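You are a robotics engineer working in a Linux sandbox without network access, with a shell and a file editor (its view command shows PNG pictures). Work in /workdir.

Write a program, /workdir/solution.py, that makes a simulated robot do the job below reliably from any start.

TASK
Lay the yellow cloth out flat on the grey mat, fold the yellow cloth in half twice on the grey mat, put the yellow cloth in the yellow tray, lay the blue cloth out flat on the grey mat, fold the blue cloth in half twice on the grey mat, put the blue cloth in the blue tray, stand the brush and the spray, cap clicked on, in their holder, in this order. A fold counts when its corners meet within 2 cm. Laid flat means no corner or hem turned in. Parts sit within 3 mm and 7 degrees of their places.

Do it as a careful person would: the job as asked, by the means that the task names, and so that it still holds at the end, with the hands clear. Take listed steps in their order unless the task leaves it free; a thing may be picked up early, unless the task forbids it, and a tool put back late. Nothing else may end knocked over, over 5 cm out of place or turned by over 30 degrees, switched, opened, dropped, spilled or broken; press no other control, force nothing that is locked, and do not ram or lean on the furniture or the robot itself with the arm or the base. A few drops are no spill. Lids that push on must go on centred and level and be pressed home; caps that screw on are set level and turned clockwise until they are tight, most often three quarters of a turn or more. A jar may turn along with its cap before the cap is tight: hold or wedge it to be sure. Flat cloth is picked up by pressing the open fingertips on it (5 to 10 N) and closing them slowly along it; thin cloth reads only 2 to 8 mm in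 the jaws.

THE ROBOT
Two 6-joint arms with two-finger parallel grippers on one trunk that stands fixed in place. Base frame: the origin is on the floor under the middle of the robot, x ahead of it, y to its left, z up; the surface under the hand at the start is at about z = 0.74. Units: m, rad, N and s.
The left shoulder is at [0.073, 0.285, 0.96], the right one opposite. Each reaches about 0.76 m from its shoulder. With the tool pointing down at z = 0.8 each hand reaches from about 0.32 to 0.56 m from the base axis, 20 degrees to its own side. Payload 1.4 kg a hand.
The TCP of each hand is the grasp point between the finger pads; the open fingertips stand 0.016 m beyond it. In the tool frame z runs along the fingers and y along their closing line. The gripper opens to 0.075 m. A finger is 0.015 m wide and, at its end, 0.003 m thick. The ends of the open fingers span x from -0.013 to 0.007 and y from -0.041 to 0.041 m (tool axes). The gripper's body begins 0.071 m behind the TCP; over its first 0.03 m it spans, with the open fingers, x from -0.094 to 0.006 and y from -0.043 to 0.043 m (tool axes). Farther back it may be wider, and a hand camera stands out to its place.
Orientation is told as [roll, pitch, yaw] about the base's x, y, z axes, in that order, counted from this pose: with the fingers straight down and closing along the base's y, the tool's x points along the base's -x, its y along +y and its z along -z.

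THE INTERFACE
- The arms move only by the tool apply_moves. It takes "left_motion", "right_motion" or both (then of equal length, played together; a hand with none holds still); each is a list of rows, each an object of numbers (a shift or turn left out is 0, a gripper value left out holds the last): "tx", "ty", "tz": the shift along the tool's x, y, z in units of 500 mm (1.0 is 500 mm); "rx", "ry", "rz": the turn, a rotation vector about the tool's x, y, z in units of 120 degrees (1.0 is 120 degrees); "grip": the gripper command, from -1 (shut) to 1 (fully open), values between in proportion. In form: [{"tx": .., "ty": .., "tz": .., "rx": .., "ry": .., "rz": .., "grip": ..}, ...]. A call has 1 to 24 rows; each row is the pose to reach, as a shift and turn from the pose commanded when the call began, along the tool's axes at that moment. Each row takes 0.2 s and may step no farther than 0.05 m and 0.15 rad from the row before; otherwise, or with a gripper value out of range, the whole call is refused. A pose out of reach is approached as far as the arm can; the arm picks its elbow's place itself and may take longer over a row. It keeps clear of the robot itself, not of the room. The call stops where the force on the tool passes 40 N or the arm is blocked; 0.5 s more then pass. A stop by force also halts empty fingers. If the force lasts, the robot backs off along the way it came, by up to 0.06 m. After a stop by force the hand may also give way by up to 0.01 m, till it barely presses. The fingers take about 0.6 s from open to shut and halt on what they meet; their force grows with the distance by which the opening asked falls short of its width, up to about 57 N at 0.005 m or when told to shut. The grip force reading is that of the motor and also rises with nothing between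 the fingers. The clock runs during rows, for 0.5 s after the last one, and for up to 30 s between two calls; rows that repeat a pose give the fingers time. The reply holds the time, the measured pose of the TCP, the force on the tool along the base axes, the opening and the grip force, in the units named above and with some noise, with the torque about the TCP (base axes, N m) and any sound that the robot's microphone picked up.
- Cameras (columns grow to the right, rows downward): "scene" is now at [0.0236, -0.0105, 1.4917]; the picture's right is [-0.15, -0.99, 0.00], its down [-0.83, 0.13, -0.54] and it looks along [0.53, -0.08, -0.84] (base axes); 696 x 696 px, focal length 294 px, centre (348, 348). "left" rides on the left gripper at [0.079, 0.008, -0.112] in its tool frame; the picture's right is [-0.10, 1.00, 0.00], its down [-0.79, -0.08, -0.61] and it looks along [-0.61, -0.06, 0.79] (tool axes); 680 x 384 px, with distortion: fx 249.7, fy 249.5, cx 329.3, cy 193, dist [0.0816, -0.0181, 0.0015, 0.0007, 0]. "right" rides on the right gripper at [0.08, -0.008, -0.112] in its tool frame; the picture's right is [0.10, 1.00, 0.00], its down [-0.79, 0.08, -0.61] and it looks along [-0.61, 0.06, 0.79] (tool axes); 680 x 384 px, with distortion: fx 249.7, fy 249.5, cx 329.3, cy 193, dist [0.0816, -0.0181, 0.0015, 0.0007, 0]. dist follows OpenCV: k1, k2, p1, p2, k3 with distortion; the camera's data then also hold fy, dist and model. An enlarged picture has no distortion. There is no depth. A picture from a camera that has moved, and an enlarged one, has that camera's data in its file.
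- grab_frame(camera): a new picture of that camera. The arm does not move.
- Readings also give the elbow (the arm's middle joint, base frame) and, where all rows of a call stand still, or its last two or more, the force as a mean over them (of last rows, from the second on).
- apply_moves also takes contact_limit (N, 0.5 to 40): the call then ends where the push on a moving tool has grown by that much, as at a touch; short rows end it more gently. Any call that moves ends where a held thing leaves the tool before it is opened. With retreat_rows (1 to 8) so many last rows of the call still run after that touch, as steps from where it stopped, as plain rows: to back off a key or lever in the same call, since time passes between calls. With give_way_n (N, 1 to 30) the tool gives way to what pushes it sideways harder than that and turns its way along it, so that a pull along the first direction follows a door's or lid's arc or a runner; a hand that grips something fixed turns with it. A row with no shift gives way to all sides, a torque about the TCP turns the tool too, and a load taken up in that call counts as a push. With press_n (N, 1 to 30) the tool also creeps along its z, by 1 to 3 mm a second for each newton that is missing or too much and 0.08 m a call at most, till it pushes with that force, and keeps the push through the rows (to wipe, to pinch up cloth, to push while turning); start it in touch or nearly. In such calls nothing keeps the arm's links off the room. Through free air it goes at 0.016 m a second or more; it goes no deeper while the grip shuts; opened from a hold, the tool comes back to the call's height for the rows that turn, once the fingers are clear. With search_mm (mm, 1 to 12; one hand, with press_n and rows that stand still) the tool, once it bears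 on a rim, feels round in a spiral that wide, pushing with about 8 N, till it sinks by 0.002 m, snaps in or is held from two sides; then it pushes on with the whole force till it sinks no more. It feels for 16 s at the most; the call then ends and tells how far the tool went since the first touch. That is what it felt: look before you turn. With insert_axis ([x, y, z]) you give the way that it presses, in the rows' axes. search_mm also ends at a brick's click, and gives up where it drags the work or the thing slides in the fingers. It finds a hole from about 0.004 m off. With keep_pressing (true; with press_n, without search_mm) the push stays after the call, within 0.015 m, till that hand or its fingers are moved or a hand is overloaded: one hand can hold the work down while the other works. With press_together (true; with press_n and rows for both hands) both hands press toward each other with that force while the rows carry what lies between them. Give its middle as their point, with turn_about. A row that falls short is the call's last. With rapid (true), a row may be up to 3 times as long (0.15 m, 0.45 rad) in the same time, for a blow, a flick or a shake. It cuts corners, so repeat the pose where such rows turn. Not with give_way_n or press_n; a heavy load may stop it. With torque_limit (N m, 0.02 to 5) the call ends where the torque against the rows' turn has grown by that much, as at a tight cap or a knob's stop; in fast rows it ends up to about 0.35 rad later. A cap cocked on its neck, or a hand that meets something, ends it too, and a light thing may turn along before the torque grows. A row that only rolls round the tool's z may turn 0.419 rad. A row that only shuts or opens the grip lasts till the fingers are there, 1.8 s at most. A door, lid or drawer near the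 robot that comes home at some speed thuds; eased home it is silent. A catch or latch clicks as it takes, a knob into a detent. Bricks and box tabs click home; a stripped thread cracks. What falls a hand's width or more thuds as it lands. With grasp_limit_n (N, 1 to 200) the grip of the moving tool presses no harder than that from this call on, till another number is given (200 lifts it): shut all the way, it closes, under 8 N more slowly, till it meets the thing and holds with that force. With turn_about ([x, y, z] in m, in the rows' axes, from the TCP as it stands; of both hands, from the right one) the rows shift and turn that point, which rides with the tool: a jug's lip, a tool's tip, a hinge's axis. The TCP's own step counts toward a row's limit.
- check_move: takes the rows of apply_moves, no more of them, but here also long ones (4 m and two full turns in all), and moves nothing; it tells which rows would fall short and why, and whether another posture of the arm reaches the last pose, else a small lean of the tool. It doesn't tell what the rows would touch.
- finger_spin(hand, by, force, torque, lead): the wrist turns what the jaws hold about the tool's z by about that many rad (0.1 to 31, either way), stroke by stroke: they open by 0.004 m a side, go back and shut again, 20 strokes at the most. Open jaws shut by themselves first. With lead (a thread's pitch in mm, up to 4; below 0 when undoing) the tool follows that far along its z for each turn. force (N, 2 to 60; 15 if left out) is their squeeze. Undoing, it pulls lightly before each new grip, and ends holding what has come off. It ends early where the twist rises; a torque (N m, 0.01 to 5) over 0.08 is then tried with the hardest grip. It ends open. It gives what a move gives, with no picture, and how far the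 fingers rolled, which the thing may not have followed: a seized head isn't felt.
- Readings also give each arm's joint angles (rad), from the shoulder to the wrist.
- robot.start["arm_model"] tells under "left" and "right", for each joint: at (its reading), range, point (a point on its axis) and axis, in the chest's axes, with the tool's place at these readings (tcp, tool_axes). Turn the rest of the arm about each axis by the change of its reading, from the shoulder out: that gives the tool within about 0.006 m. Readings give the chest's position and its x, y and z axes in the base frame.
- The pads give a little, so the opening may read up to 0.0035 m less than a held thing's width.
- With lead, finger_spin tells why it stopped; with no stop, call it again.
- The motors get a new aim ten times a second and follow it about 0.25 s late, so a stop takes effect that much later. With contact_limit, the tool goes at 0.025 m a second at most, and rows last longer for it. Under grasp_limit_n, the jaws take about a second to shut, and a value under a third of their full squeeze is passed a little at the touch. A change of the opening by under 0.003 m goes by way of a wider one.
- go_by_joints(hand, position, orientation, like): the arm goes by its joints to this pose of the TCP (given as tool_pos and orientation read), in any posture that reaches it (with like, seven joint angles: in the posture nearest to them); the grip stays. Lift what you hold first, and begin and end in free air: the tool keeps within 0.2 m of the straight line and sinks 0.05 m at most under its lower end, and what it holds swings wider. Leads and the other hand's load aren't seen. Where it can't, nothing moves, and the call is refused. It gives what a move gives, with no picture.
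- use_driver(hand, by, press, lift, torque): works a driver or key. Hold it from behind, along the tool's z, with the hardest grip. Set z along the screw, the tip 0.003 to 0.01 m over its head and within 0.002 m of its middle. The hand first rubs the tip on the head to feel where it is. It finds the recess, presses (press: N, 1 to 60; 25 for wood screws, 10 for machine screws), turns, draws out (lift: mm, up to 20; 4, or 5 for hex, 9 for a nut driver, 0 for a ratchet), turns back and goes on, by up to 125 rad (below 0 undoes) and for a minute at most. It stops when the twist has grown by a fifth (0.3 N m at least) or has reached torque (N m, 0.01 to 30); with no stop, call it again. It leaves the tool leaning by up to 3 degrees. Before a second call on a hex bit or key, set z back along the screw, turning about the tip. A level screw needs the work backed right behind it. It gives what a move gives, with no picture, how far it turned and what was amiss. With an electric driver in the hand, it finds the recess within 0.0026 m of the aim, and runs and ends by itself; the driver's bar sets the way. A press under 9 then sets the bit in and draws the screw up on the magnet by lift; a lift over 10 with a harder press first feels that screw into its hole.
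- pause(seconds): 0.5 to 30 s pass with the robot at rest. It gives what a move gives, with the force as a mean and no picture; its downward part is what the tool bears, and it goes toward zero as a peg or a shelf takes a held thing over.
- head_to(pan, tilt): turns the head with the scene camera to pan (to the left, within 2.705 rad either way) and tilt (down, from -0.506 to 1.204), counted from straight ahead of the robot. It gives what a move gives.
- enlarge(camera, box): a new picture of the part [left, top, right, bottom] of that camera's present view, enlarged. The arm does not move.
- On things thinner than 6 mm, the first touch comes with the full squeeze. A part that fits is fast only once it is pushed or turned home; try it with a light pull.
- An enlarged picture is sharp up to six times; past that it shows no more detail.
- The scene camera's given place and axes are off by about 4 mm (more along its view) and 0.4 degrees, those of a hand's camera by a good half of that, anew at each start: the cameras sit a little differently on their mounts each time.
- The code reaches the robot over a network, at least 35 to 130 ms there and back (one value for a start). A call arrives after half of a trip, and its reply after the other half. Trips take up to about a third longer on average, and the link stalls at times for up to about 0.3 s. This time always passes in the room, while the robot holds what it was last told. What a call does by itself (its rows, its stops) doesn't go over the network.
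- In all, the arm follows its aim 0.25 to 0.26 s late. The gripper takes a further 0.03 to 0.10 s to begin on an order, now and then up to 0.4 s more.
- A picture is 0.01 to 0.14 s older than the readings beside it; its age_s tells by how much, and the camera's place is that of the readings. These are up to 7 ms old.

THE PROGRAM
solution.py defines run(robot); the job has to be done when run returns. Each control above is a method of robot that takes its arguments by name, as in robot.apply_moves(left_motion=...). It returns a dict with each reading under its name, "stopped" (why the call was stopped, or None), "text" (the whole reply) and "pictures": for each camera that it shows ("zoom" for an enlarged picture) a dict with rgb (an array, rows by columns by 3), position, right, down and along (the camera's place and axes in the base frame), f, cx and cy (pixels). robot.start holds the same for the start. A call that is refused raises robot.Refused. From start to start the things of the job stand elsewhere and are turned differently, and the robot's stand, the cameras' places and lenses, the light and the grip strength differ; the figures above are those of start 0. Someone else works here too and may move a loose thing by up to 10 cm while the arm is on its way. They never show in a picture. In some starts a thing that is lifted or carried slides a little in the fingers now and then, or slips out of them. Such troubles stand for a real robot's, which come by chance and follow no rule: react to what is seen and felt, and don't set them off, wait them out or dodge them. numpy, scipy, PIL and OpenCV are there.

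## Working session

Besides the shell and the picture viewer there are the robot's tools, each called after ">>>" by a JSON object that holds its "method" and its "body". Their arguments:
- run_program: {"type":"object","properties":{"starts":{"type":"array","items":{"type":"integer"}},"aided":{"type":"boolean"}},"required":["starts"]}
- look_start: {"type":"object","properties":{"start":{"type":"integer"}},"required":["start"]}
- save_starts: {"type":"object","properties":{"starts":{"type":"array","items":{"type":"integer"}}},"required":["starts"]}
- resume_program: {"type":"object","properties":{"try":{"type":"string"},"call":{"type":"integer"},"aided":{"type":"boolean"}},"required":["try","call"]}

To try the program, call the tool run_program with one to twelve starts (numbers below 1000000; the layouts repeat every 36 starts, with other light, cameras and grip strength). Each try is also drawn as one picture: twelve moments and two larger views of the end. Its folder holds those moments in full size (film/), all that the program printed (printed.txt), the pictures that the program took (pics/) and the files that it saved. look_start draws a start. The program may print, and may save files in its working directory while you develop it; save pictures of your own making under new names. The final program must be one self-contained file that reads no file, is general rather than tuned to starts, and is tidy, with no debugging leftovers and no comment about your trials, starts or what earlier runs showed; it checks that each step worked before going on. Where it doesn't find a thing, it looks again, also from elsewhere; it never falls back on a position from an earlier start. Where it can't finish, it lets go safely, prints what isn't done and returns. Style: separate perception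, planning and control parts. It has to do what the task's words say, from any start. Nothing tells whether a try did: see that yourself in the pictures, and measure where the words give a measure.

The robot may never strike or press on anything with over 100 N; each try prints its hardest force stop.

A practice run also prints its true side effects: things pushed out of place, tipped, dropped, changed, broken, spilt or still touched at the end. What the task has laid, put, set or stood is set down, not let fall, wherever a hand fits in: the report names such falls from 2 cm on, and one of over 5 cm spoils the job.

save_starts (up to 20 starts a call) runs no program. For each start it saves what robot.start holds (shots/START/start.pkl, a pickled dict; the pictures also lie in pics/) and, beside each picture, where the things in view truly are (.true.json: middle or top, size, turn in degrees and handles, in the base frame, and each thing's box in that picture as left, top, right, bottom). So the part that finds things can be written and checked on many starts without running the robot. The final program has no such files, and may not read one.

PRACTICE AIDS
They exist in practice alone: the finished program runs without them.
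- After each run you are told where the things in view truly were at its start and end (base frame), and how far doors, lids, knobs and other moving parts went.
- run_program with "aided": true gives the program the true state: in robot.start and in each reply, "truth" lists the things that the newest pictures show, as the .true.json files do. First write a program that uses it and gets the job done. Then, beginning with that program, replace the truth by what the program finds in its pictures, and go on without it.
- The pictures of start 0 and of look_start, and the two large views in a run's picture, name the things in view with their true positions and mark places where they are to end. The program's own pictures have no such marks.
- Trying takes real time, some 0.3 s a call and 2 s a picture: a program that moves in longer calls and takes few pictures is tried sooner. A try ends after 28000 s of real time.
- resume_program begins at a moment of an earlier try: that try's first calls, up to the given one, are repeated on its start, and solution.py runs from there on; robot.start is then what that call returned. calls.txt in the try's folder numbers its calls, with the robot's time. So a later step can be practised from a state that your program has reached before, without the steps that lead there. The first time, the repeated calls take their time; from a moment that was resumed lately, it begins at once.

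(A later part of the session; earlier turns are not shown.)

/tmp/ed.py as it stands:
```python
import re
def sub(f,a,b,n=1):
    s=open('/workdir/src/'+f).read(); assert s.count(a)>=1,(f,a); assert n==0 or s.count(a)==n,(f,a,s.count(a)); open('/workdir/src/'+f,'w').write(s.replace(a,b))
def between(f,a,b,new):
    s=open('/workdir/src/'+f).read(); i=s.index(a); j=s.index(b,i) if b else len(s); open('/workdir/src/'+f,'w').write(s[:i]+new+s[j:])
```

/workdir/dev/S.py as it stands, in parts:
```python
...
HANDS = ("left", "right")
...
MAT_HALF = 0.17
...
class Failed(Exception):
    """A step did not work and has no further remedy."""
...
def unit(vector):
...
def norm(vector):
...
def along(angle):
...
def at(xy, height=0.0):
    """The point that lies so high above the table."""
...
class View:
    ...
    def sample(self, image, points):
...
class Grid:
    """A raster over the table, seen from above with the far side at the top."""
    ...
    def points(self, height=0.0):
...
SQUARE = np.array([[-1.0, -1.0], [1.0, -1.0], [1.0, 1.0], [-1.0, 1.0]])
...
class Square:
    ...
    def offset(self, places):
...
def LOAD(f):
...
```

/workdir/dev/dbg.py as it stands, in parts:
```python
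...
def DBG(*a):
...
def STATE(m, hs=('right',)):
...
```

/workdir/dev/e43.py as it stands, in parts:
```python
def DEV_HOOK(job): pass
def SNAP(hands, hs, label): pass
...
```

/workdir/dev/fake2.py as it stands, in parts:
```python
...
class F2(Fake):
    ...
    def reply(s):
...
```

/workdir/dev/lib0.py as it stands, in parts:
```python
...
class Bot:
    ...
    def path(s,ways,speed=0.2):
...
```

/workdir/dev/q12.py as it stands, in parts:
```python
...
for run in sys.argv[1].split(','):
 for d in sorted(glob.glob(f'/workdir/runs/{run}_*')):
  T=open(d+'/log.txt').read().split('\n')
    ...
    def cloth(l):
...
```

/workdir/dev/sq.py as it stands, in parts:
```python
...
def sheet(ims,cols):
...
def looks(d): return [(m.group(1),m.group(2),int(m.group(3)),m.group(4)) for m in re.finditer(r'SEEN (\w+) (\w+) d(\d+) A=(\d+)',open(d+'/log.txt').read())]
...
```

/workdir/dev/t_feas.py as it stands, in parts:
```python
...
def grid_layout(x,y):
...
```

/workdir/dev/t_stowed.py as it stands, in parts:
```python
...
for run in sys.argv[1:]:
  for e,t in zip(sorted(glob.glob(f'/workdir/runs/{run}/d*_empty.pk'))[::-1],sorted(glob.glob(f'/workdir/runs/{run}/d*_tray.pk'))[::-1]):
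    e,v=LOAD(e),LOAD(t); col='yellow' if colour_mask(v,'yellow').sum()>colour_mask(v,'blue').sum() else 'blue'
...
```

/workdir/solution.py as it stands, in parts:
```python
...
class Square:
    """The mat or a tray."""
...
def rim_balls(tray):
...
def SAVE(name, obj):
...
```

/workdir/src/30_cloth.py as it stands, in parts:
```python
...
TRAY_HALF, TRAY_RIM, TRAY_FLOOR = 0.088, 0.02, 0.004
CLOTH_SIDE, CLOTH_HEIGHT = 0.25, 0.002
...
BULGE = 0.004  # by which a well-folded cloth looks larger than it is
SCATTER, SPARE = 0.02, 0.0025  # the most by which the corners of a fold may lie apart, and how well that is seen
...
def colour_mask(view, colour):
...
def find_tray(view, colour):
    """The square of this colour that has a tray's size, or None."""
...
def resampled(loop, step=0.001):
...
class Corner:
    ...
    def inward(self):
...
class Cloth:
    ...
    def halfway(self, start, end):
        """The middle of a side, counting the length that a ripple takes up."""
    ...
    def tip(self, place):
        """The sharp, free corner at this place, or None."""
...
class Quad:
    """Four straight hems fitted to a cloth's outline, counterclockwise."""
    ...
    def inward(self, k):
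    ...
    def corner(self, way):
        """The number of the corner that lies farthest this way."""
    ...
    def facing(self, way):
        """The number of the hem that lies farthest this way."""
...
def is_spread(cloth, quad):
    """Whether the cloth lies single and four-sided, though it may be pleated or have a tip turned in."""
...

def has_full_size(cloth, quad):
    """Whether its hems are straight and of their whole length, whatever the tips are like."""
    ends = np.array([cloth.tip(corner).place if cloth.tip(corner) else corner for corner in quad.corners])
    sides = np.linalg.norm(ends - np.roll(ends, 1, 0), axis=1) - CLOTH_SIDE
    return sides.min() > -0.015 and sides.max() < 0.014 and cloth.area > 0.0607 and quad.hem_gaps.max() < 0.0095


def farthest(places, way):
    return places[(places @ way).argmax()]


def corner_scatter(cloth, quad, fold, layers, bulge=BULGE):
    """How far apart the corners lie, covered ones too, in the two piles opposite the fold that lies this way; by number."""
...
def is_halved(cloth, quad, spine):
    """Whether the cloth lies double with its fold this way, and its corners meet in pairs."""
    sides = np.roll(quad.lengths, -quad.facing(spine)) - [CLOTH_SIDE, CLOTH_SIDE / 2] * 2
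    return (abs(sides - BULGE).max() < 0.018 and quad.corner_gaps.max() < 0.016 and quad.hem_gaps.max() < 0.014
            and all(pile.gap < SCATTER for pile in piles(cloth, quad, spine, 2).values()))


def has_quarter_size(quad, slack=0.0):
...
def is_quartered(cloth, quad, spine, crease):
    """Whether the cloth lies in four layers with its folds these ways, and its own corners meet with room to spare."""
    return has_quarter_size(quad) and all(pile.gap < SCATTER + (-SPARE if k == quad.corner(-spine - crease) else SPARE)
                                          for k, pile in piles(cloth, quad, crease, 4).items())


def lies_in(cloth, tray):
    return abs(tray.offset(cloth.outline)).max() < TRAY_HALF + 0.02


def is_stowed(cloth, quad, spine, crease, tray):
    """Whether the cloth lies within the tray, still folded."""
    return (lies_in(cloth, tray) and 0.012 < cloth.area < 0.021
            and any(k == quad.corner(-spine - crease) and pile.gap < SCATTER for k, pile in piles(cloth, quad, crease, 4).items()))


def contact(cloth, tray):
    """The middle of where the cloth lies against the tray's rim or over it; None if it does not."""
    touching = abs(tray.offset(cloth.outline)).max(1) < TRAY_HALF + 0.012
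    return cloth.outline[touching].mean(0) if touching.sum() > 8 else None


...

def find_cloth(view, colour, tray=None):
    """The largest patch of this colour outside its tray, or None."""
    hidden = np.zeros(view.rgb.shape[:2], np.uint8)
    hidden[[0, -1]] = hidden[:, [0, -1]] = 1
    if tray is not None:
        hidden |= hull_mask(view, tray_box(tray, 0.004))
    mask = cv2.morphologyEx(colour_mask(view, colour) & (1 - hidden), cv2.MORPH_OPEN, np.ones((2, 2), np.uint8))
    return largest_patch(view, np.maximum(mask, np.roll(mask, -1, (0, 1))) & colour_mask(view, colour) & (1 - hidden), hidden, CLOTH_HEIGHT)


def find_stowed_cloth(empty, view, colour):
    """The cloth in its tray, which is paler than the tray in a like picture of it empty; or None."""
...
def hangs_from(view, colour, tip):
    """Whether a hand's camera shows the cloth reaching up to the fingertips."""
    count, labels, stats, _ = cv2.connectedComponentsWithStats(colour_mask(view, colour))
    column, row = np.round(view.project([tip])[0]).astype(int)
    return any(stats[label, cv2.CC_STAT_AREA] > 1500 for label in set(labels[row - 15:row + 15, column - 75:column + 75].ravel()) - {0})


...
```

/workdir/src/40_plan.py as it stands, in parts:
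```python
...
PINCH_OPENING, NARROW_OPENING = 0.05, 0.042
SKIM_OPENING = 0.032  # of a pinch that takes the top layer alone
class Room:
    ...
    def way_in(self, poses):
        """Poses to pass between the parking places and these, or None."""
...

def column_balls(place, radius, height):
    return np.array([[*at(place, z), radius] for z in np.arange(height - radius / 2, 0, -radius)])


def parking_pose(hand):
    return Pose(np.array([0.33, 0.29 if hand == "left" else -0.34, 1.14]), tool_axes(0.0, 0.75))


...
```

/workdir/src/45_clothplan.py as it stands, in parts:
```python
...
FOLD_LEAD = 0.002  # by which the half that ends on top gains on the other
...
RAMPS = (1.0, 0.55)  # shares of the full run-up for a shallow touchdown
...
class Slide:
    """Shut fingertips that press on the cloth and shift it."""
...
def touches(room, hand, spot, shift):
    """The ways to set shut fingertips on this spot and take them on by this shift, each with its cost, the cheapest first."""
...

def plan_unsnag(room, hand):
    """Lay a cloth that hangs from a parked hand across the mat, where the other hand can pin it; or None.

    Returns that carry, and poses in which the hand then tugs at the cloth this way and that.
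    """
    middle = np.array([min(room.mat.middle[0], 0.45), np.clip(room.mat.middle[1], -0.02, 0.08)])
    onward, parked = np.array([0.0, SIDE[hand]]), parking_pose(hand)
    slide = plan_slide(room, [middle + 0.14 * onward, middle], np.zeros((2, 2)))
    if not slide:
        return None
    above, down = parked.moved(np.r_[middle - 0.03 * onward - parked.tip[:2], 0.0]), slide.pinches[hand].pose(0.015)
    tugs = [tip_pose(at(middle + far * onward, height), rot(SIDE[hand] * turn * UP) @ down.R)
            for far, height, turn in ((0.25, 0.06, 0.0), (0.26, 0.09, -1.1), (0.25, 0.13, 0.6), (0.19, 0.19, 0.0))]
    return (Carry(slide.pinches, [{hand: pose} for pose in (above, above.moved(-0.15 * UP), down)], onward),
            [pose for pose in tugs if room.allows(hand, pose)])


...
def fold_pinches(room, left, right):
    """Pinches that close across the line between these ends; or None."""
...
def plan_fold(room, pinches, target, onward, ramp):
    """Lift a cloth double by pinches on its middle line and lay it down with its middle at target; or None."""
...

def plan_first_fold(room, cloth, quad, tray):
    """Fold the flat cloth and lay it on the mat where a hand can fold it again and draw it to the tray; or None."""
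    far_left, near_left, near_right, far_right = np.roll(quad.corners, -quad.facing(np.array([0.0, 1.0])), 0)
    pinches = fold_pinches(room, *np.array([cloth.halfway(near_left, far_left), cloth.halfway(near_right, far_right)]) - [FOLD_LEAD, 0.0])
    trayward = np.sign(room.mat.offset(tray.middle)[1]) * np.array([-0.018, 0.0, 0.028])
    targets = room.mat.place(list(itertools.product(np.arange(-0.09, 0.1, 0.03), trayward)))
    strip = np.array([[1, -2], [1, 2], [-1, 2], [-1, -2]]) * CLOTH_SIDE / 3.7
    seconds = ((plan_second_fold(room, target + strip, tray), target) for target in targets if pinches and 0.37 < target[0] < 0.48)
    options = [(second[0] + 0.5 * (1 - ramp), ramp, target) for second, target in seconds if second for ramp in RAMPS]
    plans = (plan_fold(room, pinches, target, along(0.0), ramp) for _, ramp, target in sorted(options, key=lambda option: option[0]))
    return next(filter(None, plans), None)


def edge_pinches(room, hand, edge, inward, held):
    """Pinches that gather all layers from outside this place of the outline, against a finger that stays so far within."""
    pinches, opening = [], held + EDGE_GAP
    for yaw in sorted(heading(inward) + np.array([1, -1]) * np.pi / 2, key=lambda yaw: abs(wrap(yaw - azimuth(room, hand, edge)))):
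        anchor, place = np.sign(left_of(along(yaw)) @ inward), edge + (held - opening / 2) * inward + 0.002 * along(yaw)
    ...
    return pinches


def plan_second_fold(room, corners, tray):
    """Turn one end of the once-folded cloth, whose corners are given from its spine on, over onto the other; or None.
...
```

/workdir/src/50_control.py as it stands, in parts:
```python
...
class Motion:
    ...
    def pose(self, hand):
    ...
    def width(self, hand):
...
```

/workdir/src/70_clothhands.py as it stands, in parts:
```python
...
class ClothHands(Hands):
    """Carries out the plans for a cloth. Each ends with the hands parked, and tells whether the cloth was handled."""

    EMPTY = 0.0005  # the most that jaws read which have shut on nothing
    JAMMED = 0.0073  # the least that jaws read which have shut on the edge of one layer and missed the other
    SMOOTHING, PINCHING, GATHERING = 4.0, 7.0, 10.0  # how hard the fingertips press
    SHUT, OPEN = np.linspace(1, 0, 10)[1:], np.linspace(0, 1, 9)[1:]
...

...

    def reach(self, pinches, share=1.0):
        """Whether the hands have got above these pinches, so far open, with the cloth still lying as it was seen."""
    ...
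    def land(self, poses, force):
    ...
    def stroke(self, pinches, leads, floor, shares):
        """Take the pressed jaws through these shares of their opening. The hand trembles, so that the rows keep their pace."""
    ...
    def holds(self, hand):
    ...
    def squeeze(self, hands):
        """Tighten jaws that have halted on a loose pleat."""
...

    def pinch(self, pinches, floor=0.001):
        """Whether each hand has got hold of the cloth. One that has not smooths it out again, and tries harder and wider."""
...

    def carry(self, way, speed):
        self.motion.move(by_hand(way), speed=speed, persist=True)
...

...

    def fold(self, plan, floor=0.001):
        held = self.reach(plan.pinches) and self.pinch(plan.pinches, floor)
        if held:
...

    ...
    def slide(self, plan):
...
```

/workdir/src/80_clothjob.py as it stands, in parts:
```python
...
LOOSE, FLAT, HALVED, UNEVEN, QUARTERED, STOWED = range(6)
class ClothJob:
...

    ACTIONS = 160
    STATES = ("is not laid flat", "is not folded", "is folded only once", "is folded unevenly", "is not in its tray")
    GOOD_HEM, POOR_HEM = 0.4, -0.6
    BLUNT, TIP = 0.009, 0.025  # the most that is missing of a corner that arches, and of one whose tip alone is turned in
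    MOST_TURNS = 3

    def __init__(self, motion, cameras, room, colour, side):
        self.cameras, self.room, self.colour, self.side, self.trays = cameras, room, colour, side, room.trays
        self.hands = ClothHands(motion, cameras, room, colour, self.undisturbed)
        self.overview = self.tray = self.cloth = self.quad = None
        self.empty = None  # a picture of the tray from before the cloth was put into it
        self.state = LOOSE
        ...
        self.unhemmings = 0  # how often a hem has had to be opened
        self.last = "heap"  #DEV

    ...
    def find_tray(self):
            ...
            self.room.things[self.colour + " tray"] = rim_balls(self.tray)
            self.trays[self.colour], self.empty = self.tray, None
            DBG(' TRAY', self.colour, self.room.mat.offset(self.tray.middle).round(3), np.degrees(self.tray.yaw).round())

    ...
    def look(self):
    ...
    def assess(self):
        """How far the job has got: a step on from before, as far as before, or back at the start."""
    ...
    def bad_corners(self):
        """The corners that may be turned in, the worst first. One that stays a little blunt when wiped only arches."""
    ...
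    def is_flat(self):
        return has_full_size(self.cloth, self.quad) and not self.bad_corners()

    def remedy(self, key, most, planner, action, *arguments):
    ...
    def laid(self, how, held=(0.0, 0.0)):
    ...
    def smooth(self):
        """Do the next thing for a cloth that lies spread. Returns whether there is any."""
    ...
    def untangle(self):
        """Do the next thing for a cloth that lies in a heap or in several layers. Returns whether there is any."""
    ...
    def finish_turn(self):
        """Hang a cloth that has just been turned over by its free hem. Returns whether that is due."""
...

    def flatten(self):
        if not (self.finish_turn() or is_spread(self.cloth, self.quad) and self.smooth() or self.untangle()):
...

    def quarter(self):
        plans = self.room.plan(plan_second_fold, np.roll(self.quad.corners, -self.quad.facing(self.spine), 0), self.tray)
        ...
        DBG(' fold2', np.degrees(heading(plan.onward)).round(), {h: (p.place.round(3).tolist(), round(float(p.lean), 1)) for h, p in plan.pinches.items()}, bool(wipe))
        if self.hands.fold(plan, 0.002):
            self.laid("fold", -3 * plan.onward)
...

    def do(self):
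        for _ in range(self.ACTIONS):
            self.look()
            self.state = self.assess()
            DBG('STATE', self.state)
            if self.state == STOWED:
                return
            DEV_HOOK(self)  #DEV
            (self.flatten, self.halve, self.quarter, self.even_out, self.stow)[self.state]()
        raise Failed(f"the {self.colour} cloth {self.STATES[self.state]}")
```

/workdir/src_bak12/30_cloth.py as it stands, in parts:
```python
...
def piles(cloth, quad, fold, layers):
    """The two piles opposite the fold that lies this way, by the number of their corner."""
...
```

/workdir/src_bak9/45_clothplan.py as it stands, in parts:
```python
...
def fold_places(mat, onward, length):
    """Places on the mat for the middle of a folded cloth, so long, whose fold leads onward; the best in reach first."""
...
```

```bash
cd /workdir && python3 - <<'E'
import sys; sys.path.insert(0,'dev')
from ed import *
sub('30_cloth.py',"and all(pile.gap < SCATTER for pile in piles(cloth, quad, spine, 2).values()))","and max(corner_scatter(cloth, quad, spine, 2).values()) < SCATTER)")
between('30_cloth.py','    return has_quarter_size(quad) and all(pile','def lies_in','''    return has_quarter_size(quad) and all(gap < SCATTER + (-SPARE if k == quad.corner(-spine - crease) else SPARE)
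                                          for k, gap in corner_scatter(cloth, quad, crease, 4).items())


''')
between('30_cloth.py','def is_stowed','def contact','''def is_stowed(cloth, quad, spine, crease, tray):
    """Whether the cloth lies within the tray, where its shadow makes it look larger, and is still folded."""
    return (lies_in(cloth, tray) and 0.012 < cloth.area < 0.021
            and corner_scatter(cloth, quad, crease, 4, 3 * BULGE).get(quad.corner(-spine - crease), np.inf) < SCATTER)


''')
between('30_cloth.py','def has_full_size','def farthest','''def has_full_size(cloth, quad, slack=0.0):
    """Whether its hems are straight and of their whole length, whatever the tips are like."""
    ends = np.array([cloth.tip(corner).place if cloth.tip(corner) else corner for corner in quad.corners])
    sides = np.linalg.norm(ends - np.roll(ends, 1, 0), axis=1) - CLOTH_SIDE
    return sides.min() > -0.015 - slack and sides.max() < 0.014 and cloth.area > 0.0607 and quad.hem_gaps.max() < 0.0095


''')
sub('30_cloth.py','''def find_cloth(view''','''def stands_on(mat, tray):
    """Whether the tray takes up room on the mat that a flat cloth needs."""
    return abs(mat.offset(resampled(tray.place(SQUARE * TRAY_HALF), 0.01))).max(1).min() < MAT_HALF - 0.015


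def find_cloth(view''')
# --- planning
between('40_plan.py','def column_balls','def parking_pose','')
sub('45_clothplan.py','def plan_unsnag','''def plan_tray_push(room, tray, home):
    """Press one hand's fingertips into the tray and slide it toward this place; or None."""
    way = unit(home - tray.middle)
    shift = way * min(norm(home - tray.middle), 0.13)
    options = [(cost - 5 * ahead, hand, pinch) for hand, ahead in itertools.product(HANDS, (0.035, 0.0, -0.035))
               for cost, pinch in touches(room, hand, tray.middle + ahead * way, shift)]
    plans = (Slide({hand: pinch}, {hand: shift}) for _, hand, pinch in sorted(options, key=lambda option: option[0])[:12]
             if room.way_in({hand: pinch.pose(0.04)}) is not None)
    return next(plans, None)


def plan_unsnag''')
between('45_clothplan.py','def plan_first_fold','def edge_pinches','''def plan_first_fold(room, cloth, quad, tray, used):
    """Fold the flat cloth and lay it on the mat where a hand can fold it again and draw it to the tray; or None.

    Returns that place, rather one that has been used less often, and the carry.
    """
    far_left, near_left, near_right, far_right = np.roll(quad.corners, -quad.facing(np.array([0.0, 1.0])), 0)
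    middles = np.array([cloth.halfway(near_left, far_left), cloth.halfway(near_right, far_right)])
    pinches = fold_pinches(room, *middles - [FOLD_LEAD, 0.0])
    trayward = np.sign(room.mat.offset(tray.middle)[1]) * np.array([-0.018, 0.0, 0.028])
    targets = room.mat.place(list(itertools.product(np.arange(-0.09, 0.1, 0.03), trayward)))
    strip = np.array([[1, -2], [1, 2], [-1, 2], [-1, -2]]) * CLOTH_SIDE / 3.7
    seconds = ((plan_second_fold(room, target + strip, tray), target) for target in targets if pinches and 0.37 < target[0] < 0.48)
    options = [(second[0] + 0.5 * (1 - ramp) + 0.4 * used[tuple(target)], ramp, tuple(target))
               for second, target in seconds if second for ramp in RAMPS]
    plans = ((target, plan_fold(room, pinches, np.array(target), along(0.0), ramp)) for _, ramp, target in sorted(options))
    return next(((target, plan) for target, plan in plans if plan), None)


''')
# --- control
between('70_clothhands.py','    JAMMED =','    SMOOTHING, PINCHING','''    BOTH_LAYERS = (0.00245, 0.0068)  # what jaws read that hold a pleat of two layers, and have not jammed on an edge
''')
between('70_clothhands.py','    def pinch(self','    def carry','''    def pinch(self, pinches, floor=0.001, widths=(0.0, np.inf)):
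        """Whether each hand has got hold of the cloth.

        One that has not, or at first not within these widths, smooths it out again, and tries harder and wider.
        """
        missed, leads, (first, *_) = pinches, {}, pinches.values()
        force = self.GATHERING if first.anchor else self.SMOOTHING if first.opening == SKIM_OPENING else self.PINCHING
        for more, least in ((0.0, 0.037), (3.0, NARROW_OPENING), (8.0, NARROW_OPENING)):
            leads.update(self.land({hand: pinch.pose(floor) for hand, pinch in missed.items()}, force + more))
            SNAP(self, missed, 'landed')
            self.stroke(missed, leads, floor, self.SHUT)
            DBG(' closed', STATE(self.motion, missed))
            fitting = [hand for hand in missed if more or widths[0] <= self.motion.width(hand) <= widths[1]]
            self.squeeze(fitting)
            SNAP(self, missed, 'closed')
            missed = {hand: replace(pinch, opening=max(pinch.opening, least)) for hand, pinch in missed.items()
                      if hand not in fitting or not self.holds(hand)}
            if not missed:
                return True
            self.stroke(missed if more < 8.0 else pinches, leads, floor, self.OPEN)
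        return False

''')
sub('70_clothhands.py','''    def fold(self, plan, floor=0.001):
        held = self.reach(plan.pinches) and self.pinch(plan.pinches, floor)''','''    def fold(self, plan, **pinching):
        held = self.reach(plan.pinches) and self.pinch(plan.pinches, **pinching)''')
# --- job
sub('80_clothjob.py','self.hands.fold(plan, 0.002)','self.hands.fold(plan, floor=0.002, widths=ClothHands.BOTH_LAYERS)')
sub('80_clothjob.py','    ACTIONS = 160\n','    TIME_LIMIT = 5700.0  # on the robot\'s clock, for both cloths together\n')
sub('80_clothjob.py','    MOST_TURNS = 3\n','    MOST_TURNS = 3\n    PATIENCE, RUMPLE = 40, 0.012  # after so many actions, a cloth that has lain flat before is folded with a corner so much rumpled\n')
sub('80_clothjob.py','''        self.cameras, self.room, self.colour, self.side, self.trays = cameras, room, colour, side, room.trays
''','''        self.motion, self.cameras, self.room, self.trays = motion, cameras, room, room.trays
        self.colour, self.side = colour, side
''')
sub('80_clothjob.py','''        self.empty = None  #''','''        self.home = None  # where the tray first stood
        self.empty = None  #''')
sub('80_clothjob.py','''        self.last = "heap"  #DEV''','''        self.flattenings = 0  # the actions since it was last folded
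        self.fold_places = Counter()  # where it has been laid folded
        self.last = "heap"  #DEV''')
sub('80_clothjob.py','''            self.trays[self.colour], self.empty = self.tray, None
''','''            self.trays[self.colour], self.empty, self.home = self.tray, None, self.home or self.tray
''')
sub('80_clothjob.py','''        return has_full_size(self.cloth, self.quad) and not self.bad_corners()
''','''        stubborn = bool(self.fold_places) and self.flattenings > self.PATIENCE
        return (has_full_size(self.cloth, self.quad) and not self.bad_corners()
                or stubborn and has_full_size(self.cloth, self.quad, self.RUMPLE) and self.quad.corner_gaps.max() < self.RUMPLE)
''')
between('80_clothjob.py','    def flatten(self)','    def quarter(self)','''    def clear_mat(self):
        """Push the tray back if it has got onto the mat. Returns whether that is due."""
        due = stands_on(self.room.mat, self.tray) and self.tried[plan_tray_push] < 4
        plan = due and self.room.plan(plan_tray_push, self.tray, self.home.middle)
        if plan:
            self.last = "tray_push"  #DEV
            self.tried[plan_tray_push] += 1
            self.hands.slide(plan)
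        return bool(plan)

    def flatten(self):
        if not (self.clear_mat() or self.finish_turn() or is_spread(self.cloth, self.quad) and self.smooth() or self.untangle()):
            raise Failed(f"the hands have no way to the {self.colour} cloth")
        self.spine = self.crease = None
        self.flattenings += 1

    def halve(self):
        plans = self.room.plan(plan_first_fold, self.cloth, self.quad, self.tray, self.fold_places)
        if not plans:
            return self.flatten()
        place, plan = plans
        DBG(' fold1', np.round(place, 3), {h: (p.place.round(3).tolist(), round(float(p.lean), 1)) for h, p in plan.pinches.items()})
        if self.hands.fold(plan):
            self.laid("fold", 3 * plan.onward)
            self.last = "fold1"  #DEV
            self.spine = plan.onward
            self.fold_places[place] += 1
            self.turns = self.smoothings = self.unhemmings = self.flattenings = 0

''')
between('80_clothjob.py','    def do(self)',None,'''    def do(self):
        while True:
            self.look()
            self.state = self.assess()
            DBG('STATE', self.state)
            if self.state == STOWED:
                return
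            if self.motion.reply["time_s"] > self.TIME_LIMIT:
                raise Failed(f"the {self.colour} cloth {self.STATES[self.state]}")
            DEV_HOOK(self)  #DEV
            (self.flatten, self.halve, self.quarter, self.even_out, self.stow)[self.state]()
''')
E
cat >> dev/dbg.py <<'E'
def column_balls(place, radius, height):
    return np.array([[*at(place, z), radius] for z in np.arange(height - radius / 2, 0, -radius)])
E
cat dev/fake2.py | head -70; ls -t dev/e4*.py | head -3; cat dev/e43.py; grep -n "def park" -A32 src/50_control.py
```

```text
"""Dry run of the control code with a perfect fake robot."""
import sys,os; sys.path.insert(0,'/workdir/dev'); sys.argv=sys.argv[:1]
from fake import *
import S as _unused
import importlib; S=sys.modules['sol']
os.chdir('/tmp'); open('log.txt','w').close()
class F2(Fake):
    Refused=RuntimeError; thick=0.0015
    def reply(s):
        r=Fake.reply(s); r['text']='heard: snap'
        for h in S.HANDS: r[h+'_gripper_width']=max(s.w[h],s.thick); r[h+'_joint angles']=[0]*7
        return r
r=F2(); m=S.Motion(r); c=S.Cameras(m); mat=S.Square(np.array([0.433,0.01]),0.0); room=S.Room(m.arms,mat)
V=S.LOAD('/workdir/runs/022_start0/d001_items.pk'); c.scene=lambda *a,**k: V; c.close_up=lambda *a: V; c.whole=lambda *a: V
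j=S.ItemJob(m,c,room); j.look(); print(j.bodies.keys(),j.holder)
for k in (S.BRUSH,S.CAP,S.SPRAY):
    r.thick=2*k.radius; b=j.bodies[k]
    print(k.name,j.bring(b,S.cap_seat(j.bodies[S.SPRAY]) if k is S.CAP else S.socket_seat(j.holder,k),j.collar_seen if k is S.CAP else lambda: j.socket_seen(k)),r.t)
r.thick=0.032; j.make_room(j.bodies[S.SPRAY]); j.hand.stand_down(); r.thick=0.0015
for f in ('/workdir/runs/022_start18/d041_items.pk',):
    import glob; V=S.LOAD(sorted(glob.glob('/workdir/runs/022_start18/d*_items.pk'))[-1]); j.holder=None; j.look(); print(j.bodies)
V=S.LOAD('/workdir/runs/022_start0/d001_items.pk'); j.holder=None; j.look()
S.hangs_from=lambda *a: False; S.ClothJob.look=lambda s: None
from t_feas import synth,rect
cj=S.ClothJob(m,c,room,'yellow',1); cj.hands.undisturbed=lambda: True; cj.hands.has_all_layers=lambda *a: True; cj.tray=S.Square(mat.place([0.14,0.272]),0.0); room.trays['yellow']=cj.tray
cj.cloth,cj.quad=synth(rect(mat.middle,0.02,0.25,0.25)); cj.halve(); print('halved',r.t,cj.spine)
cj.cloth,cj.quad=synth(rect(mat.middle,S.heading(cj.spine),0.125,0.25)); cj.even_pile=lambda: None; cj.quarter(); print('quartered',r.t,cj.crease)
cj.cloth,cj.quad=synth(rect(mat.middle+[-0.04,0.05],S.heading(cj.crease),0.125,0.125)); cj.stow(); print('stowed',r.t,cj.last)
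cj.cloth,cj.quad=synth(rect(mat.middle,0.02,0.25,0.25)); print(cj.mend_corner(0),cj.mend_corner(0),cj.stretch(),cj.hang(-9),r.t)
dev/e44.py
dev/e43.py
dev/e42.py
def DEV_HOOK(job): pass
def SNAP(hands, hs, label): pass
def run(robot):
    try:
        m, c, room = RESUMED(robot); V = int(_os.path.basename(_os.getcwd())[:3]) - 82
        room.mat.middle = room.mat.middle + [0.01 * V, 0.02 * V]
        ClothJob(m, c, room, 'blue', -1).hands.withdraw(['left']); DBG('FREE', NOW(m))
    except Exception:
        import traceback; DBG(traceback.format_exc())
271:    def park(self, hands, rise=0.0):
272-        motion, poses = self.motion, {hand: self.motion.pose(hand) for hand in hands}
273-        if rise:
274-            poses = {hand: self.room.raised(hand, pose, rise * UP) or pose.moved(rise * UP) for hand, pose in poses.items()}
275-            motion.move(by_hand([poses]), speed=0.15, persist=True)
276-        parked, via = {hand: parking_pose(hand) for hand in hands}, self.room.way_in(poses)
277-        if via is not None or len(hands) == 1:
278-            motion.travel(by_hand((via or []) + [parked]), persist=True)
279-            for hand in hands:
280-                motion.resume_command(hand)
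281-        if len(hands) > 1:
282-            for hand in 2 * sorted(hands, key=lambda hand: not self.room.swing_is_free(poses, {**poses, hand: parked[hand]})):
283-                if not self.is_parked(hand):
284-                    self.park([hand])
285-
286-    def is_parked(self, hand):
287-        return norm(self.motion.pose(hand).p - parking_pose(hand).p) < 0.05
288-
289-    def stand_down(self):
290-        """Set down whatever a hand still holds, and park both."""
291-        for hand in HANDS:
292-            if self.motion.opening[hand] == 0:
293-                pose = self.motion.pose(hand)
294-                if self.motion.width(hand) > 0.0005:
295-                    self.motion.move({hand: [pose.moved((TABLE + 0.01 - pose.tip[2]) * UP)]}, speed=0.05, contact_limit=6)
296-                self.motion.grip({hand: PINCH_OPENING})
297-            if not self.is_parked(hand):
298-                self.park([hand], 0.06)
299-
```

```bash
cd /workdir && python3 - <<'E'
import sys; sys.path.insert(0,'dev')
from ed import *
sub('80_clothjob.py',"    TIME_LIMIT = 5700.0  # on the robot's clock, for both cloths together\n","    ACTIONS, TIME_LIMIT = 300, 5700.0  # the latter on the robot's clock, for both cloths together\n")
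sub('80_clothjob.py','        while True:\n','        for count in itertools.count():\n')
sub('80_clothjob.py','if self.motion.reply["time_s"] > self.TIME_LIMIT:','if count == self.ACTIONS or self.motion.reply["time_s"] > self.TIME_LIMIT:')
sub('80_clothjob.py','    PATIENCE, RUMPLE = 40, 0.012  # after so many actions, a cloth that has lain flat before is folded with a corner so much rumpled\n','    PATIENCE, RUMPLE = 40, 0.012  # a cloth that has lain flat once is refolded so much rumpled, after so many actions\n')
E
python3 build.py dev/e44.py && python3 dev/fake2.py 2>&1 | tail -6 && cat > dev/q13.py <<'E'
import sys; sys.path.insert(0,'/workdir/dev')
from t_feas import *
for x,y in ((0.433,0.16),(0.383,0.01),(0.533,0.11),(0.483,0.06)):
  for off,yaw in (([0.068,0.01],0.2),([0.1,-0.11],0.5),([0.13,-0.21],0.6),([0.14,-0.272],0.0),([0.14,-0.272],0.75),([0.14,-0.25],0.1)):
    mat,room,trays=grid_layout(x,y); t=Square(mat.place(off),yaw); room.things['t-1']=rim_balls(t); t0=time.time()
    p=stands_on(mat,t) and room.plan(plan_tray_push,t,trays[-1].middle)
    print(x,y,off,stands_on(mat,t),p and [(h,(q.place-t.middle).round(3),round(q.lean,1),p.shifts[h].round(3)) for h,q in p.pinches.items()],round(time.time()-t0,1))
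E
python3 dev/q13.py; python3 build.py final; python3 - <<'E'
import ast,re,collections
s=open('/workdir/solution.py').read(); t=ast.parse(s)
words=collections.Counter(re.findall(r'[A-Za-z_]\w*',s))
names=set()
for n in ast.walk(t):
    if isinstance(n,(ast.FunctionDef,ast.ClassDef)): names.add(n.name)
    elif isinstance(n,ast.Name) and isinstance(n.ctx,ast.Store): names.add(n.id)
    elif isinstance(n,ast.Attribute) and isinstance(n.ctx,ast.Store): names.add(n.attr)
    elif isinstance(n,ast.alias): names.add(n.asname or n.name)
loads={n.id for n in ast.walk(t) if isinstance(n,ast.Name) and isinstance(n.ctx,ast.Load)}|{n.attr for n in ast.walk(t) if isinstance(n,ast.Attribute) and isinstance(n.ctx,ast.Load)}
print('unused',sorted(names-loads))
import builtins
args={a.arg for n in ast.walk(t) if isinstance(n,ast.arguments) for a in n.args+n.kwonlyargs+[x for x in (n.vararg,n.kwarg) if x]}|{n.name for n in ast.walk(t) if isinstance(n,ast.ExceptHandler)}
print('undefined',{n.id for n in ast.walk(t) if isinstance(n,ast.Name)}-names-args-set(dir(builtins)))
for f in ast.walk(t):
    if isinstance(f,ast.FunctionDef):
        L={n.id for n in ast.walk(f) if isinstance(n,ast.Name) and isinstance(n.ctx,ast.Load)}
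        U=({n.id for n in ast.walk(f) if isinstance(n,ast.Name) and isinstance(n.ctx,ast.Store)}|{a.arg for a in f.args.args})-L-{'_','self'}
        if U: print(f.name,U)
print(len(s.split('\n')),max(map(len,s.split('\n'))),sum(len(l)>130 for l in s.split('\n')))
print([l.strip() for l in s.split('\n') if re.search(r'DBG|DEV|SAVE|SNAP|open\(|print\(|pickle|trial|earlier run',l)])
E
cat src/00_head.py src/85_itemjob.py
```

```text
spray True 58.30000000000002
{Kind(name='brush', colour='brown', radius=0.011, coloured=0.048, height=0.094, grip_height=0.043): Body(kind=Kind(name='brush', colour='brown', radius=0.011, coloured=0.048, height=0.094, grip_height=0.043), foot=array([ 0.476 , -0.3821,  0.743 ]), axis=array([0., 0., 1.])), Kind(name='spray', colour='teal', radius=0.016, coloured=0.062, height=0.095, grip_height=0.047): Body(kind=Kind(name='spray', colour='teal', radius=0.016, coloured=0.062, height=0.095, grip_height=0.047), foot=array([ 0.4275, -0.3817,  0.743 ]), axis=array([0., 0., 1.])), Kind(name='cap', colour='black', radius=0.0114, coloured=0.028, height=0.028, grip_height=0.022): Body(kind=Kind(name='cap', colour='black', radius=0.0114, coloured=0.028, height=0.028, grip_height=0.022), foot=array([ 0.4275, -0.3817,  0.809 ]), axis=array([0., 0., 1.]))}
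halved 99.40000000000005 [1. 0.]
quartered 141.60000000000002 [-0.  1.]
stowed 160.1 stowed
True False False True 199.99999999999986
0.433 0.16 [0.068, 0.01] True [('left', array([ 0.012, -0.035]), np.float64(0.5), array([ 0.032, -0.126]))] 0.2
0.433 0.16 [0.1, -0.11] True [('right', array([ 0.012, -0.032]), np.float64(0.5), array([ 0.031, -0.126]))] 0.1
0.433 0.16 [0.13, -0.21] True [('right', array([ 0.009, -0.033]), np.float64(0.4), array([ 0.01 , -0.062]))] 0.1
0.433 0.16 [0.14, -0.272] False False 0.0
0.433 0.16 [0.14, -0.272] True [('right', array([0.004, 0.001]), np.float64(0.4), array([0., 0.]))] 0.2
0.433 0.16 [0.14, -0.25] False False 0.0
0.383 0.01 [0.068, 0.01] True [('right', array([ 0.012, -0.032]), np.float64(0.2), array([ 0.032, -0.126]))] 0.2
0.383 0.01 [0.1, -0.11] True [('right', array([ 0.012, -0.033]), np.float64(0.2), array([ 0.031, -0.126]))] 0.2
0.383 0.01 [0.13, -0.21] True [('right', array([ 0.01 , -0.034]), np.float64(0.2), array([ 0.01 , -0.062]))] 0.2
0.383 0.01 [0.14, -0.272] False False 0.0
0.383 0.01 [0.14, -0.272] True [('right', array([0.004, 0.   ]), np.float64(0.2), array([0., 0.]))] 0.2
0.383 0.01 [0.14, -0.25] False False 0.0
0.533 0.11 [0.068, 0.01] True [('left', array([-0.005,  0.033]), np.float64(0.7), array([ 0.032, -0.126]))] 0.1
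0.533 0.11 [0.1, -0.11] True [('right', array([ 0.012, -0.032]), np.float64(0.7), array([ 0.031, -0.126]))] 0.1
0.533 0.11 [0.13, -0.21] True [('right', array([ 0.009, -0.034]), np.float64(0.7), array([ 0.01 , -0.062]))] 0.1
0.533 0.11 [0.14, -0.272] False False 0.0
0.533 0.11 [0.14, -0.272] True [('right', array([0.004, 0.001]), np.float64(0.7), array([0., 0.]))] 0.1
0.533 0.11 [0.14, -0.25] False False 0.0
0.483 0.06 [0.068, 0.01] True [('right', array([ 0.012, -0.032]), np.float64(0.6), array([ 0.032, -0.126]))] 0.1
0.483 0.06 [0.1, -0.11] True [('right', array([ 0.012, -0.032]), np.float64(0.5), array([ 0.031, -0.126]))] 0.1
0.483 0.06 [0.13, -0.21] True [('right', array([ 0.009, -0.034]), np.float64(0.5), array([ 0.01 , -0.062]))] 0.1
0.483 0.06 [0.14, -0.272] False False 0.0
0.483 0.06 [0.14, -0.272] True [('right', array([0.004, 0.001]), np.float64(0.5), array([0., 0.]))] 0.1
0.483 0.06 [0.14, -0.25] False False 0.0
unused ['_']
undefined set()
hangs_from {'count'}
plan_corner_wipe {'cloth'}
3045 147 22
['print("Done:", STEPS[done])', 'print(f"Stopped: {reason}.\\nNot done:", "; ".join(STEPS[done:]))']
"""Fold two cloths into their trays, then stand the brush and the capped spray in their holder.

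Parts: geometry and models, perception, planning, control, and the job itself.
Lengths are in metres, in a frame in which the mat lies level at TABLE.
"""
import itertools
import re
from collections import Counter
from dataclasses import dataclass, replace

import cv2
import numpy as np
from scipy import ndimage
from scipy.optimize import least_squares
from scipy.spatial.transform import Rotation

HANDS = ("left", "right")
SIDE = {"left": 1.0, "right": -1.0}
TABLE = 0.74
MAT_HALF = 0.17
UP = np.array([0.0, 0.0, 1.0])


class Failed(Exception):
    """A step did not work and has no further remedy."""

# ----------------------------------------------------------------------------
# The job: brush, cap and spray
# ----------------------------------------------------------------------------

class ItemJob:
    """Stands the brush and the capped spray in their holder."""

    ATTEMPTS = 6

    def __init__(self, motion, cameras, room):
        self.cameras, self.room, self.hand = cameras, room, ItemHand(motion, cameras, room)
        self.holder, self.bodies, self.view = None, {}, None
        self.misses = Counter()  # how often in a row a thing has not been got home
        self.clicked = False

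    def locate(self, view, kind):
        """The thing in its socket or on the spray, or else standing or lying on the table; or None."""
        if self.holder and kind in SOCKETS and stands_in(view, kind, socket_place(self.holder, kind)):
            return Body(kind, socket_seat(self.holder, kind).foot, UP)
        hidden, guesses = np.zeros(view.rgb.shape[:2], np.uint8), [(False, 0.8), (True, 0.8), (False, 0.55), (True, 0.6)]
        if kind is CAP:
            worn = SPRAY in self.bodies and cap_on(view, self.bodies[SPRAY])
            if worn:
                return worn
            for body in self.bodies.values():
                hidden |= hull_mask(view, body.box(0.0))
            guesses = [(False, 0.75), (True, 0.8)]
        if self.misses[kind] % 3 == 2:
            guesses.insert(0, (True, 0.75))
        return next(filter(None, (find_body(view, kind, hidden, lying=lying, least=least) for lying, least in guesses)), None)

    def note(self, view):
        """Enter the holder and the things that this picture shows, unless they are known already."""
        self.holder = self.holder or find_holder(view)
        for kind in (BRUSH, SPRAY, CAP):
            body = kind not in self.bodies and self.locate(view, kind)
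            if body:
                self.bodies[kind] = body

    def look(self):
        """Find what the scene camera shows, and keep the arms clear of it from now on."""
        self.view = self.cameras.scene(self.room.mat.place([[-0.22, -0.1], [0.22, -0.1], [-0.22, -0.64], [0.2, -0.64]]))
        self.bodies = {}
        self.note(self.view)
        self.enter()
        SAVE('items', self.view)
        DBG('look', {k.name: TRUTH(self.hand, b) for k, b in self.bodies.items()}, NOW(self.hand.motion))

    def enter(self):
        things = {kind.name: body.balls() for kind, body in self.bodies.items()}
        things["clutter"] = clutter_balls(self.view, self.room.mat, self.bodies.values())
        things["holder"] = holder_balls(self.holder) if self.holder else []
        for name in (BRUSH.name, SPRAY.name, CAP.name, "clutter", "holder"):
            self.room.things.pop(name, None)
        self.room.things.update({name: balls for name, balls in things.items() if len(balls)})

    def find(self, *kinds):
        """Look for these things and the holder: from the head, then with the arm aside, then from the hand."""
        self.look()
        for x, y, yaw in ((-0.12, -0.12, 0.5), (-0.1, -0.3, -0.6), (-0.12, -0.48, 0.2)):
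            if self.holder and all(kind in self.bodies for kind in kinds):
                break
            point = np.maximum(at(self.room.mat.place([x, y]), 0.26), [0.3, -1.0, 0.0])
            hold = reachable_hold(self.room, ITEM_HAND, point, yaw)
            if hold and self.hand.approach({ITEM_HAND: hold.pose()}, {ITEM_HAND: FULL_OPENING}):
                self.note(self.cameras.scene(self.room.mat.place([0.0, -0.37]), 0.3))
                self.note(self.cameras.whole(ITEM_HAND))
                self.enter()
            self.hand.park([ITEM_HAND])
        missing = [kind.name for kind in kinds if kind not in self.bodies] + ["holder"] * (not self.holder)
        if missing:
            raise Failed("not found: " + ", ".join(missing))
        return [self.bodies[kind] for kind in kinds]

    def socket_seen(self, kind):
        corners = self.holder.place(SQUARE * (HOLDER_HALF + 0.01))
        view = self.cameras.close_up(ITEM_HAND, [at(corner) for corner in corners])
        holder = find_holder(view, self.holder)
        SAVE('holder', view)
        DBG('  holder', holder and (((holder.middle - self.holder.middle) * 1e3).round(1), round(np.degrees(holder.yaw), 1)))
        return socket_seat(holder or self.holder, kind).foot

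    def collar_seen(self):
        spray, view = self.hand.sight(self.bodies[SPRAY])
        DBG('  collar', spray and ((cap_place(view, spray) - spray.foot - CAP_SEAT * UP) * 1e3).round(1))
        return spray and cap_place(view, spray)

    def make_room(self, body):
        """Set the thing aside, or else the nearest other one that is not home."""
        free = [other for other in self.bodies.values() if other.foot[2] < TABLE + 0.001 or not other.stands]
        for other in sorted(free, key=lambda other: (self.misses[other.kind], norm(other.foot - body.foot))):
            plan = plan_setting_aside(self.room, other, self.bodies.values())
            if plan:
                DBG(' aside', other.kind.name, plan.seat.foot, plan.blind)
                self.hand.transfer(other, plan)
                return
        raise Failed(f"the hand has no way to the {body.kind.name}")

    def bring(self, body, seat, find_place):
        """Take the thing to its seat, or make room for that. Returns whether it is home."""
        plan = plan_transfer(self.room, body, seat)
        home = bool(plan) and self.hand.transfer(body, plan, find_place)
        if not plan:
            self.make_room(body)
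        self.misses[body.kind] = 0 if home else self.misses[body.kind] + 1
        return home

    def stand_in_holder(self, kind):
        for attempts_left in range(self.ATTEMPTS, -1, -1):
            body, = self.find(kind)
            if body.stands and norm(body.foot[:2] - socket_place(self.holder, kind)) < 0.003:
                return
            if attempts_left:
                self.bring(body, socket_seat(self.holder, kind), lambda: self.socket_seen(kind))
        raise Failed(f"the {kind.name} does not stand in the holder")

    def put_cap_on(self):
        for attempts_left in range(self.ATTEMPTS, -1, -1):
            spray, cap = self.find(SPRAY, CAP)
            if self.clicked and norm(cap.foot - spray.foot) < COLLAR_TOP + 0.001 and cap.foot[2] > spray.foot[2] + 0.05:
                return
            if attempts_left and spray.stands:
                self.clicked = self.bring(cap, cap_seat(spray), self.collar_seen)
            elif attempts_left:
                self.make_room(spray)
        raise Failed("the cap is not clicked on the spray")
```

```bash
cd /workdir && python3 build.py dev/e44.py && cat dev/q9.py && cat > dev/q14.py <<'E'
import sys; sys.path.insert(0,'/workdir/dev')
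from sq import *
ims=[]
for run in sys.argv[1].split(','):
 for d in sorted(glob.glob(f'/workdir/runs/{run}_*')):
  for col,nm,n,_ in looks(d):
    if nm!='stowed': continue
    e=max(f for f in glob.glob(d+'/d*_empty.pk') if int(f.split('/')[-1][1:4])<n)
    cl=S.find_stowed_cloth(S.LOAD(e),S.LOAD(f'{d}/d{n-1:03d}_stowed.pk'),col)
    if cl is None: continue
    q=S.Quad(cl); s=np.array([1.,0]); c=np.array([0,1. if col=='yellow' else -1.]); k=q.corner(-s-c)
    g=[round(1e3*S.corner_scatter(cl,q,c,4,b).get(k,1)) for b in (0.004,0.012,1)]
    G=S.Grid(q.corners[k]+0.012*q.inward(k),0.033,0.00025); im=cl.view.sample(cl.view.rgb,G.points(0.008))[:264,:264]
    im=np.clip(170*(im/np.median(cl.view.rgb[cl.mask>0].max(-1)))**1.5,0,255).astype(np.uint8).copy()
    cv2.putText(im,f'{d[-3:]} {n} {g}',(3,14),0,0.5,(255,255,255),1); cv2.line(im,(5,255),(85,255),(255,255,255),2); ims.append((g[1],im))
sheet([im for _,im in sorted(ims,key=lambda x:-x[0])][:21],7)
E
python3 dev/q14.py 084,077
```

```text
"""q9.py RUNS: stowed cloths with the top layer and the gaps."""
import sys; sys.path.insert(0,'/workdir/dev')
from q6 import *
from sq import sheet
ims=[]
for name,col,e,v in stowed(sys.argv[1].split(',')):
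    tray=S.find_tray(e,col); cl=S.find_stowed_cloth(e,v,col); q=S.Quad(cl); s=np.array([1.,0]); c=np.array([0,1. if col=='yellow' else -1.])
    g=S.Grid(tray.middle,0.1,0.0005); im=v.sample(v.rgb,g.points(0.008))[:400,:400]; im=np.clip(160*(im/np.median(v.rgb[cl.mask>0].max(-1)))**1.5,0,255).astype(np.uint8).copy()
    P=S.piles(cl,q,c,4); k=q.corner(-s-c)
    for p in cl.outline[::6]: cv2.circle(im,tuple(g.pixel(p).round().astype(int).tolist()),1,(255,0,0),-1)
    for p in cl.top_layer(S.heading(q.inward(0))+np.pi/4,cl.height+0.006)[::12]: cv2.circle(im,tuple(g.pixel(p).round().astype(int).tolist()),1,(255,255,255),-1)
    cv2.putText(im,f'{name} {k in P and round(P[k].gap*1e3)} {S.is_stowed(cl,q,s,c,tray)} {bool(S.find_cloth(v,col,tray))}',(3,16),0,0.55,(255,0,255),2); ims.append(im)
a,b=map(int,sys.argv[2:4]); print(len(ims)); sheet(ims[a:b],4)
```

View /tmp/a.png

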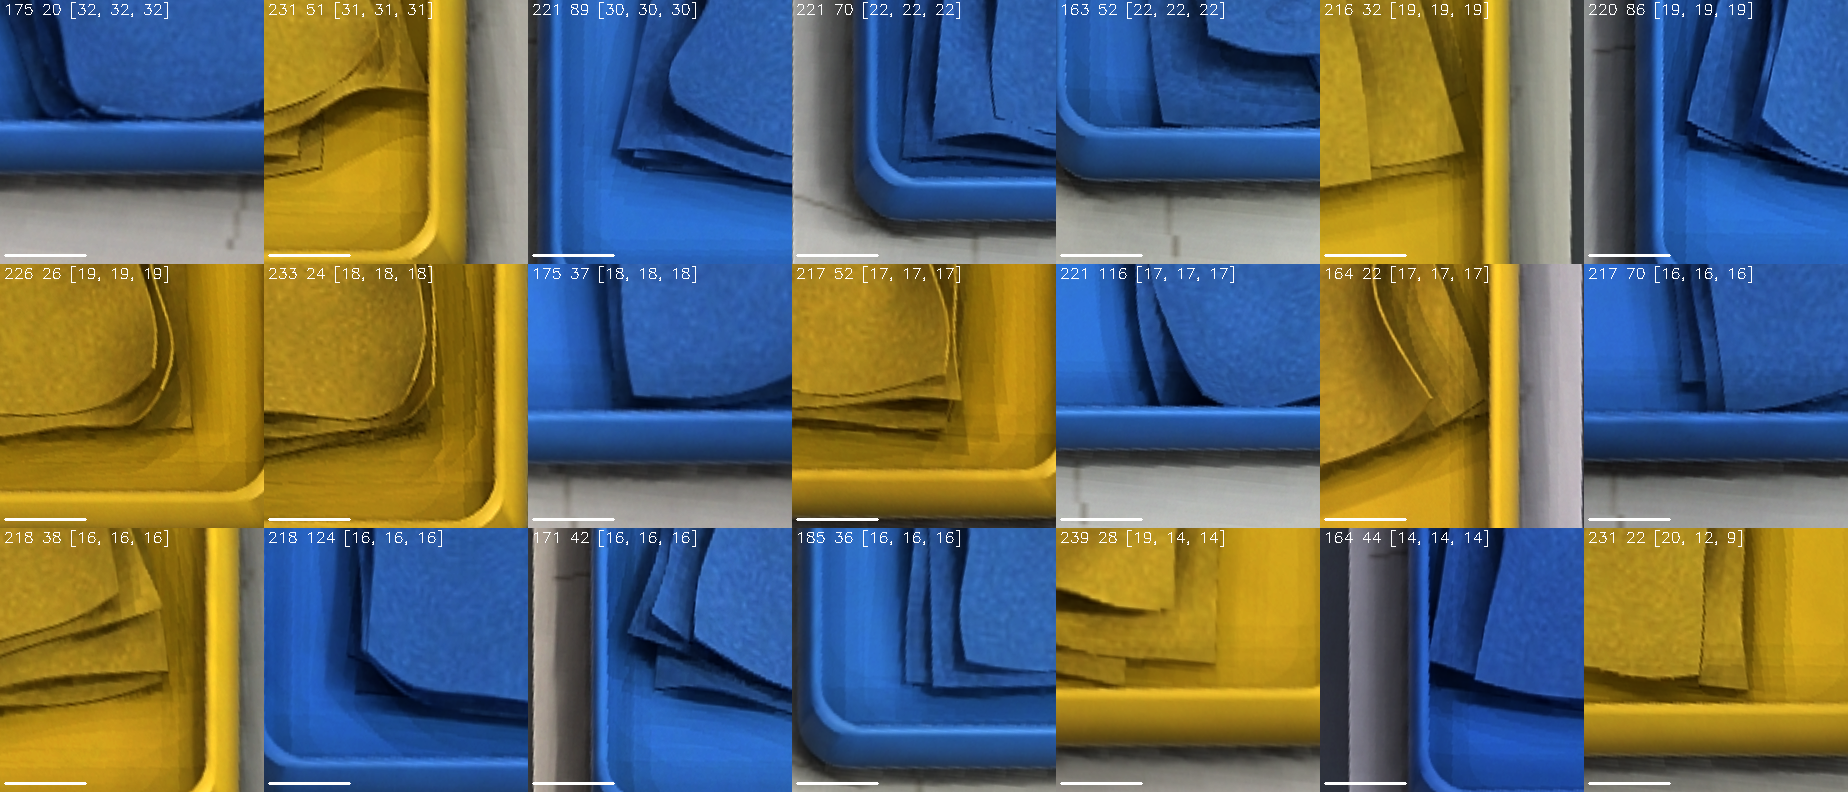

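```bash
cd /workdir && python3 - <<'E'
import sys; sys.path.insert(0,'dev')
from ed import *
between('30_cloth.py','def is_stowed','def contact','''def is_stowed(cloth, quad, spine, crease, tray):
    """Whether the cloth lies within the tray, where its shadow makes it look larger, and is still folded."""
    if not (lies_in(cloth, tray) and 0.012 < cloth.area < 0.021):
        return False
    gaps = corner_scatter(cloth, quad, crease, 4, 3 * BULGE)
    return gaps.get(quad.corner(-spine - crease), np.inf) < SCATTER - 0.6 * SPARE


''')
sub('30_cloth.py','    count, labels, stats, _ = cv2.connectedComponentsWithStats(colour_mask(view, colour))','    _, labels, stats, _ = cv2.connectedComponentsWithStats(colour_mask(view, colour))')
E
python3 build.py dev/e44.py && python3 dev/fake2.py 2>&1 | tail -4 && python3 - <<'E'
import sys; sys.path.insert(0,'/workdir/dev')
from sq import *
d='/workdir/runs/084_start230'; s=np.array([1.,0]); c=np.array([0,1.])
for col,nm,n,_ in looks(d)[3:8]:
    v=S.LOAD(f'{d}/d{n-1:03d}_{nm}.pk')
    if nm=='stowed':
        e=S.LOAD(sorted(glob.glob(d+'/d*_empty.pk'))[0]); cl=S.find_stowed_cloth(e,v,col); t=S.find_tray(e,col); print(nm,S.is_stowed(cl,S.Quad(cl),s,c,t),S.stands_on(S.Square(np.array([0.48,-0.04]),0.0),t))
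    else:
        cl=S.find_cloth(v,col); q=S.Quad(cl); print(nm,S.has_full_size(cl,q),S.is_halved(cl,q,s),S.is_quartered(cl,q,s,c))
print(bool(S.Square(np.zeros(2),0.0)))
E
python3 build.py final && python3 -c "
import ast;s=open('/workdir/solution.py').read();ast.parse(s);print(len(s.split('\n')),[w for w in ('DBG','DEV','SNAP','SAVE') if w in s])"; cp solution.py final1.py
```

```text
halved 99.40000000000005 [1. 0.]
quartered 141.60000000000002 [-0.  1.]
stowed 160.1 stowed
True False False True 199.99999999999986
shift True False False
fold1 False True False
over False False False
fold2 False False True
stowed True False
True
3047 []
```

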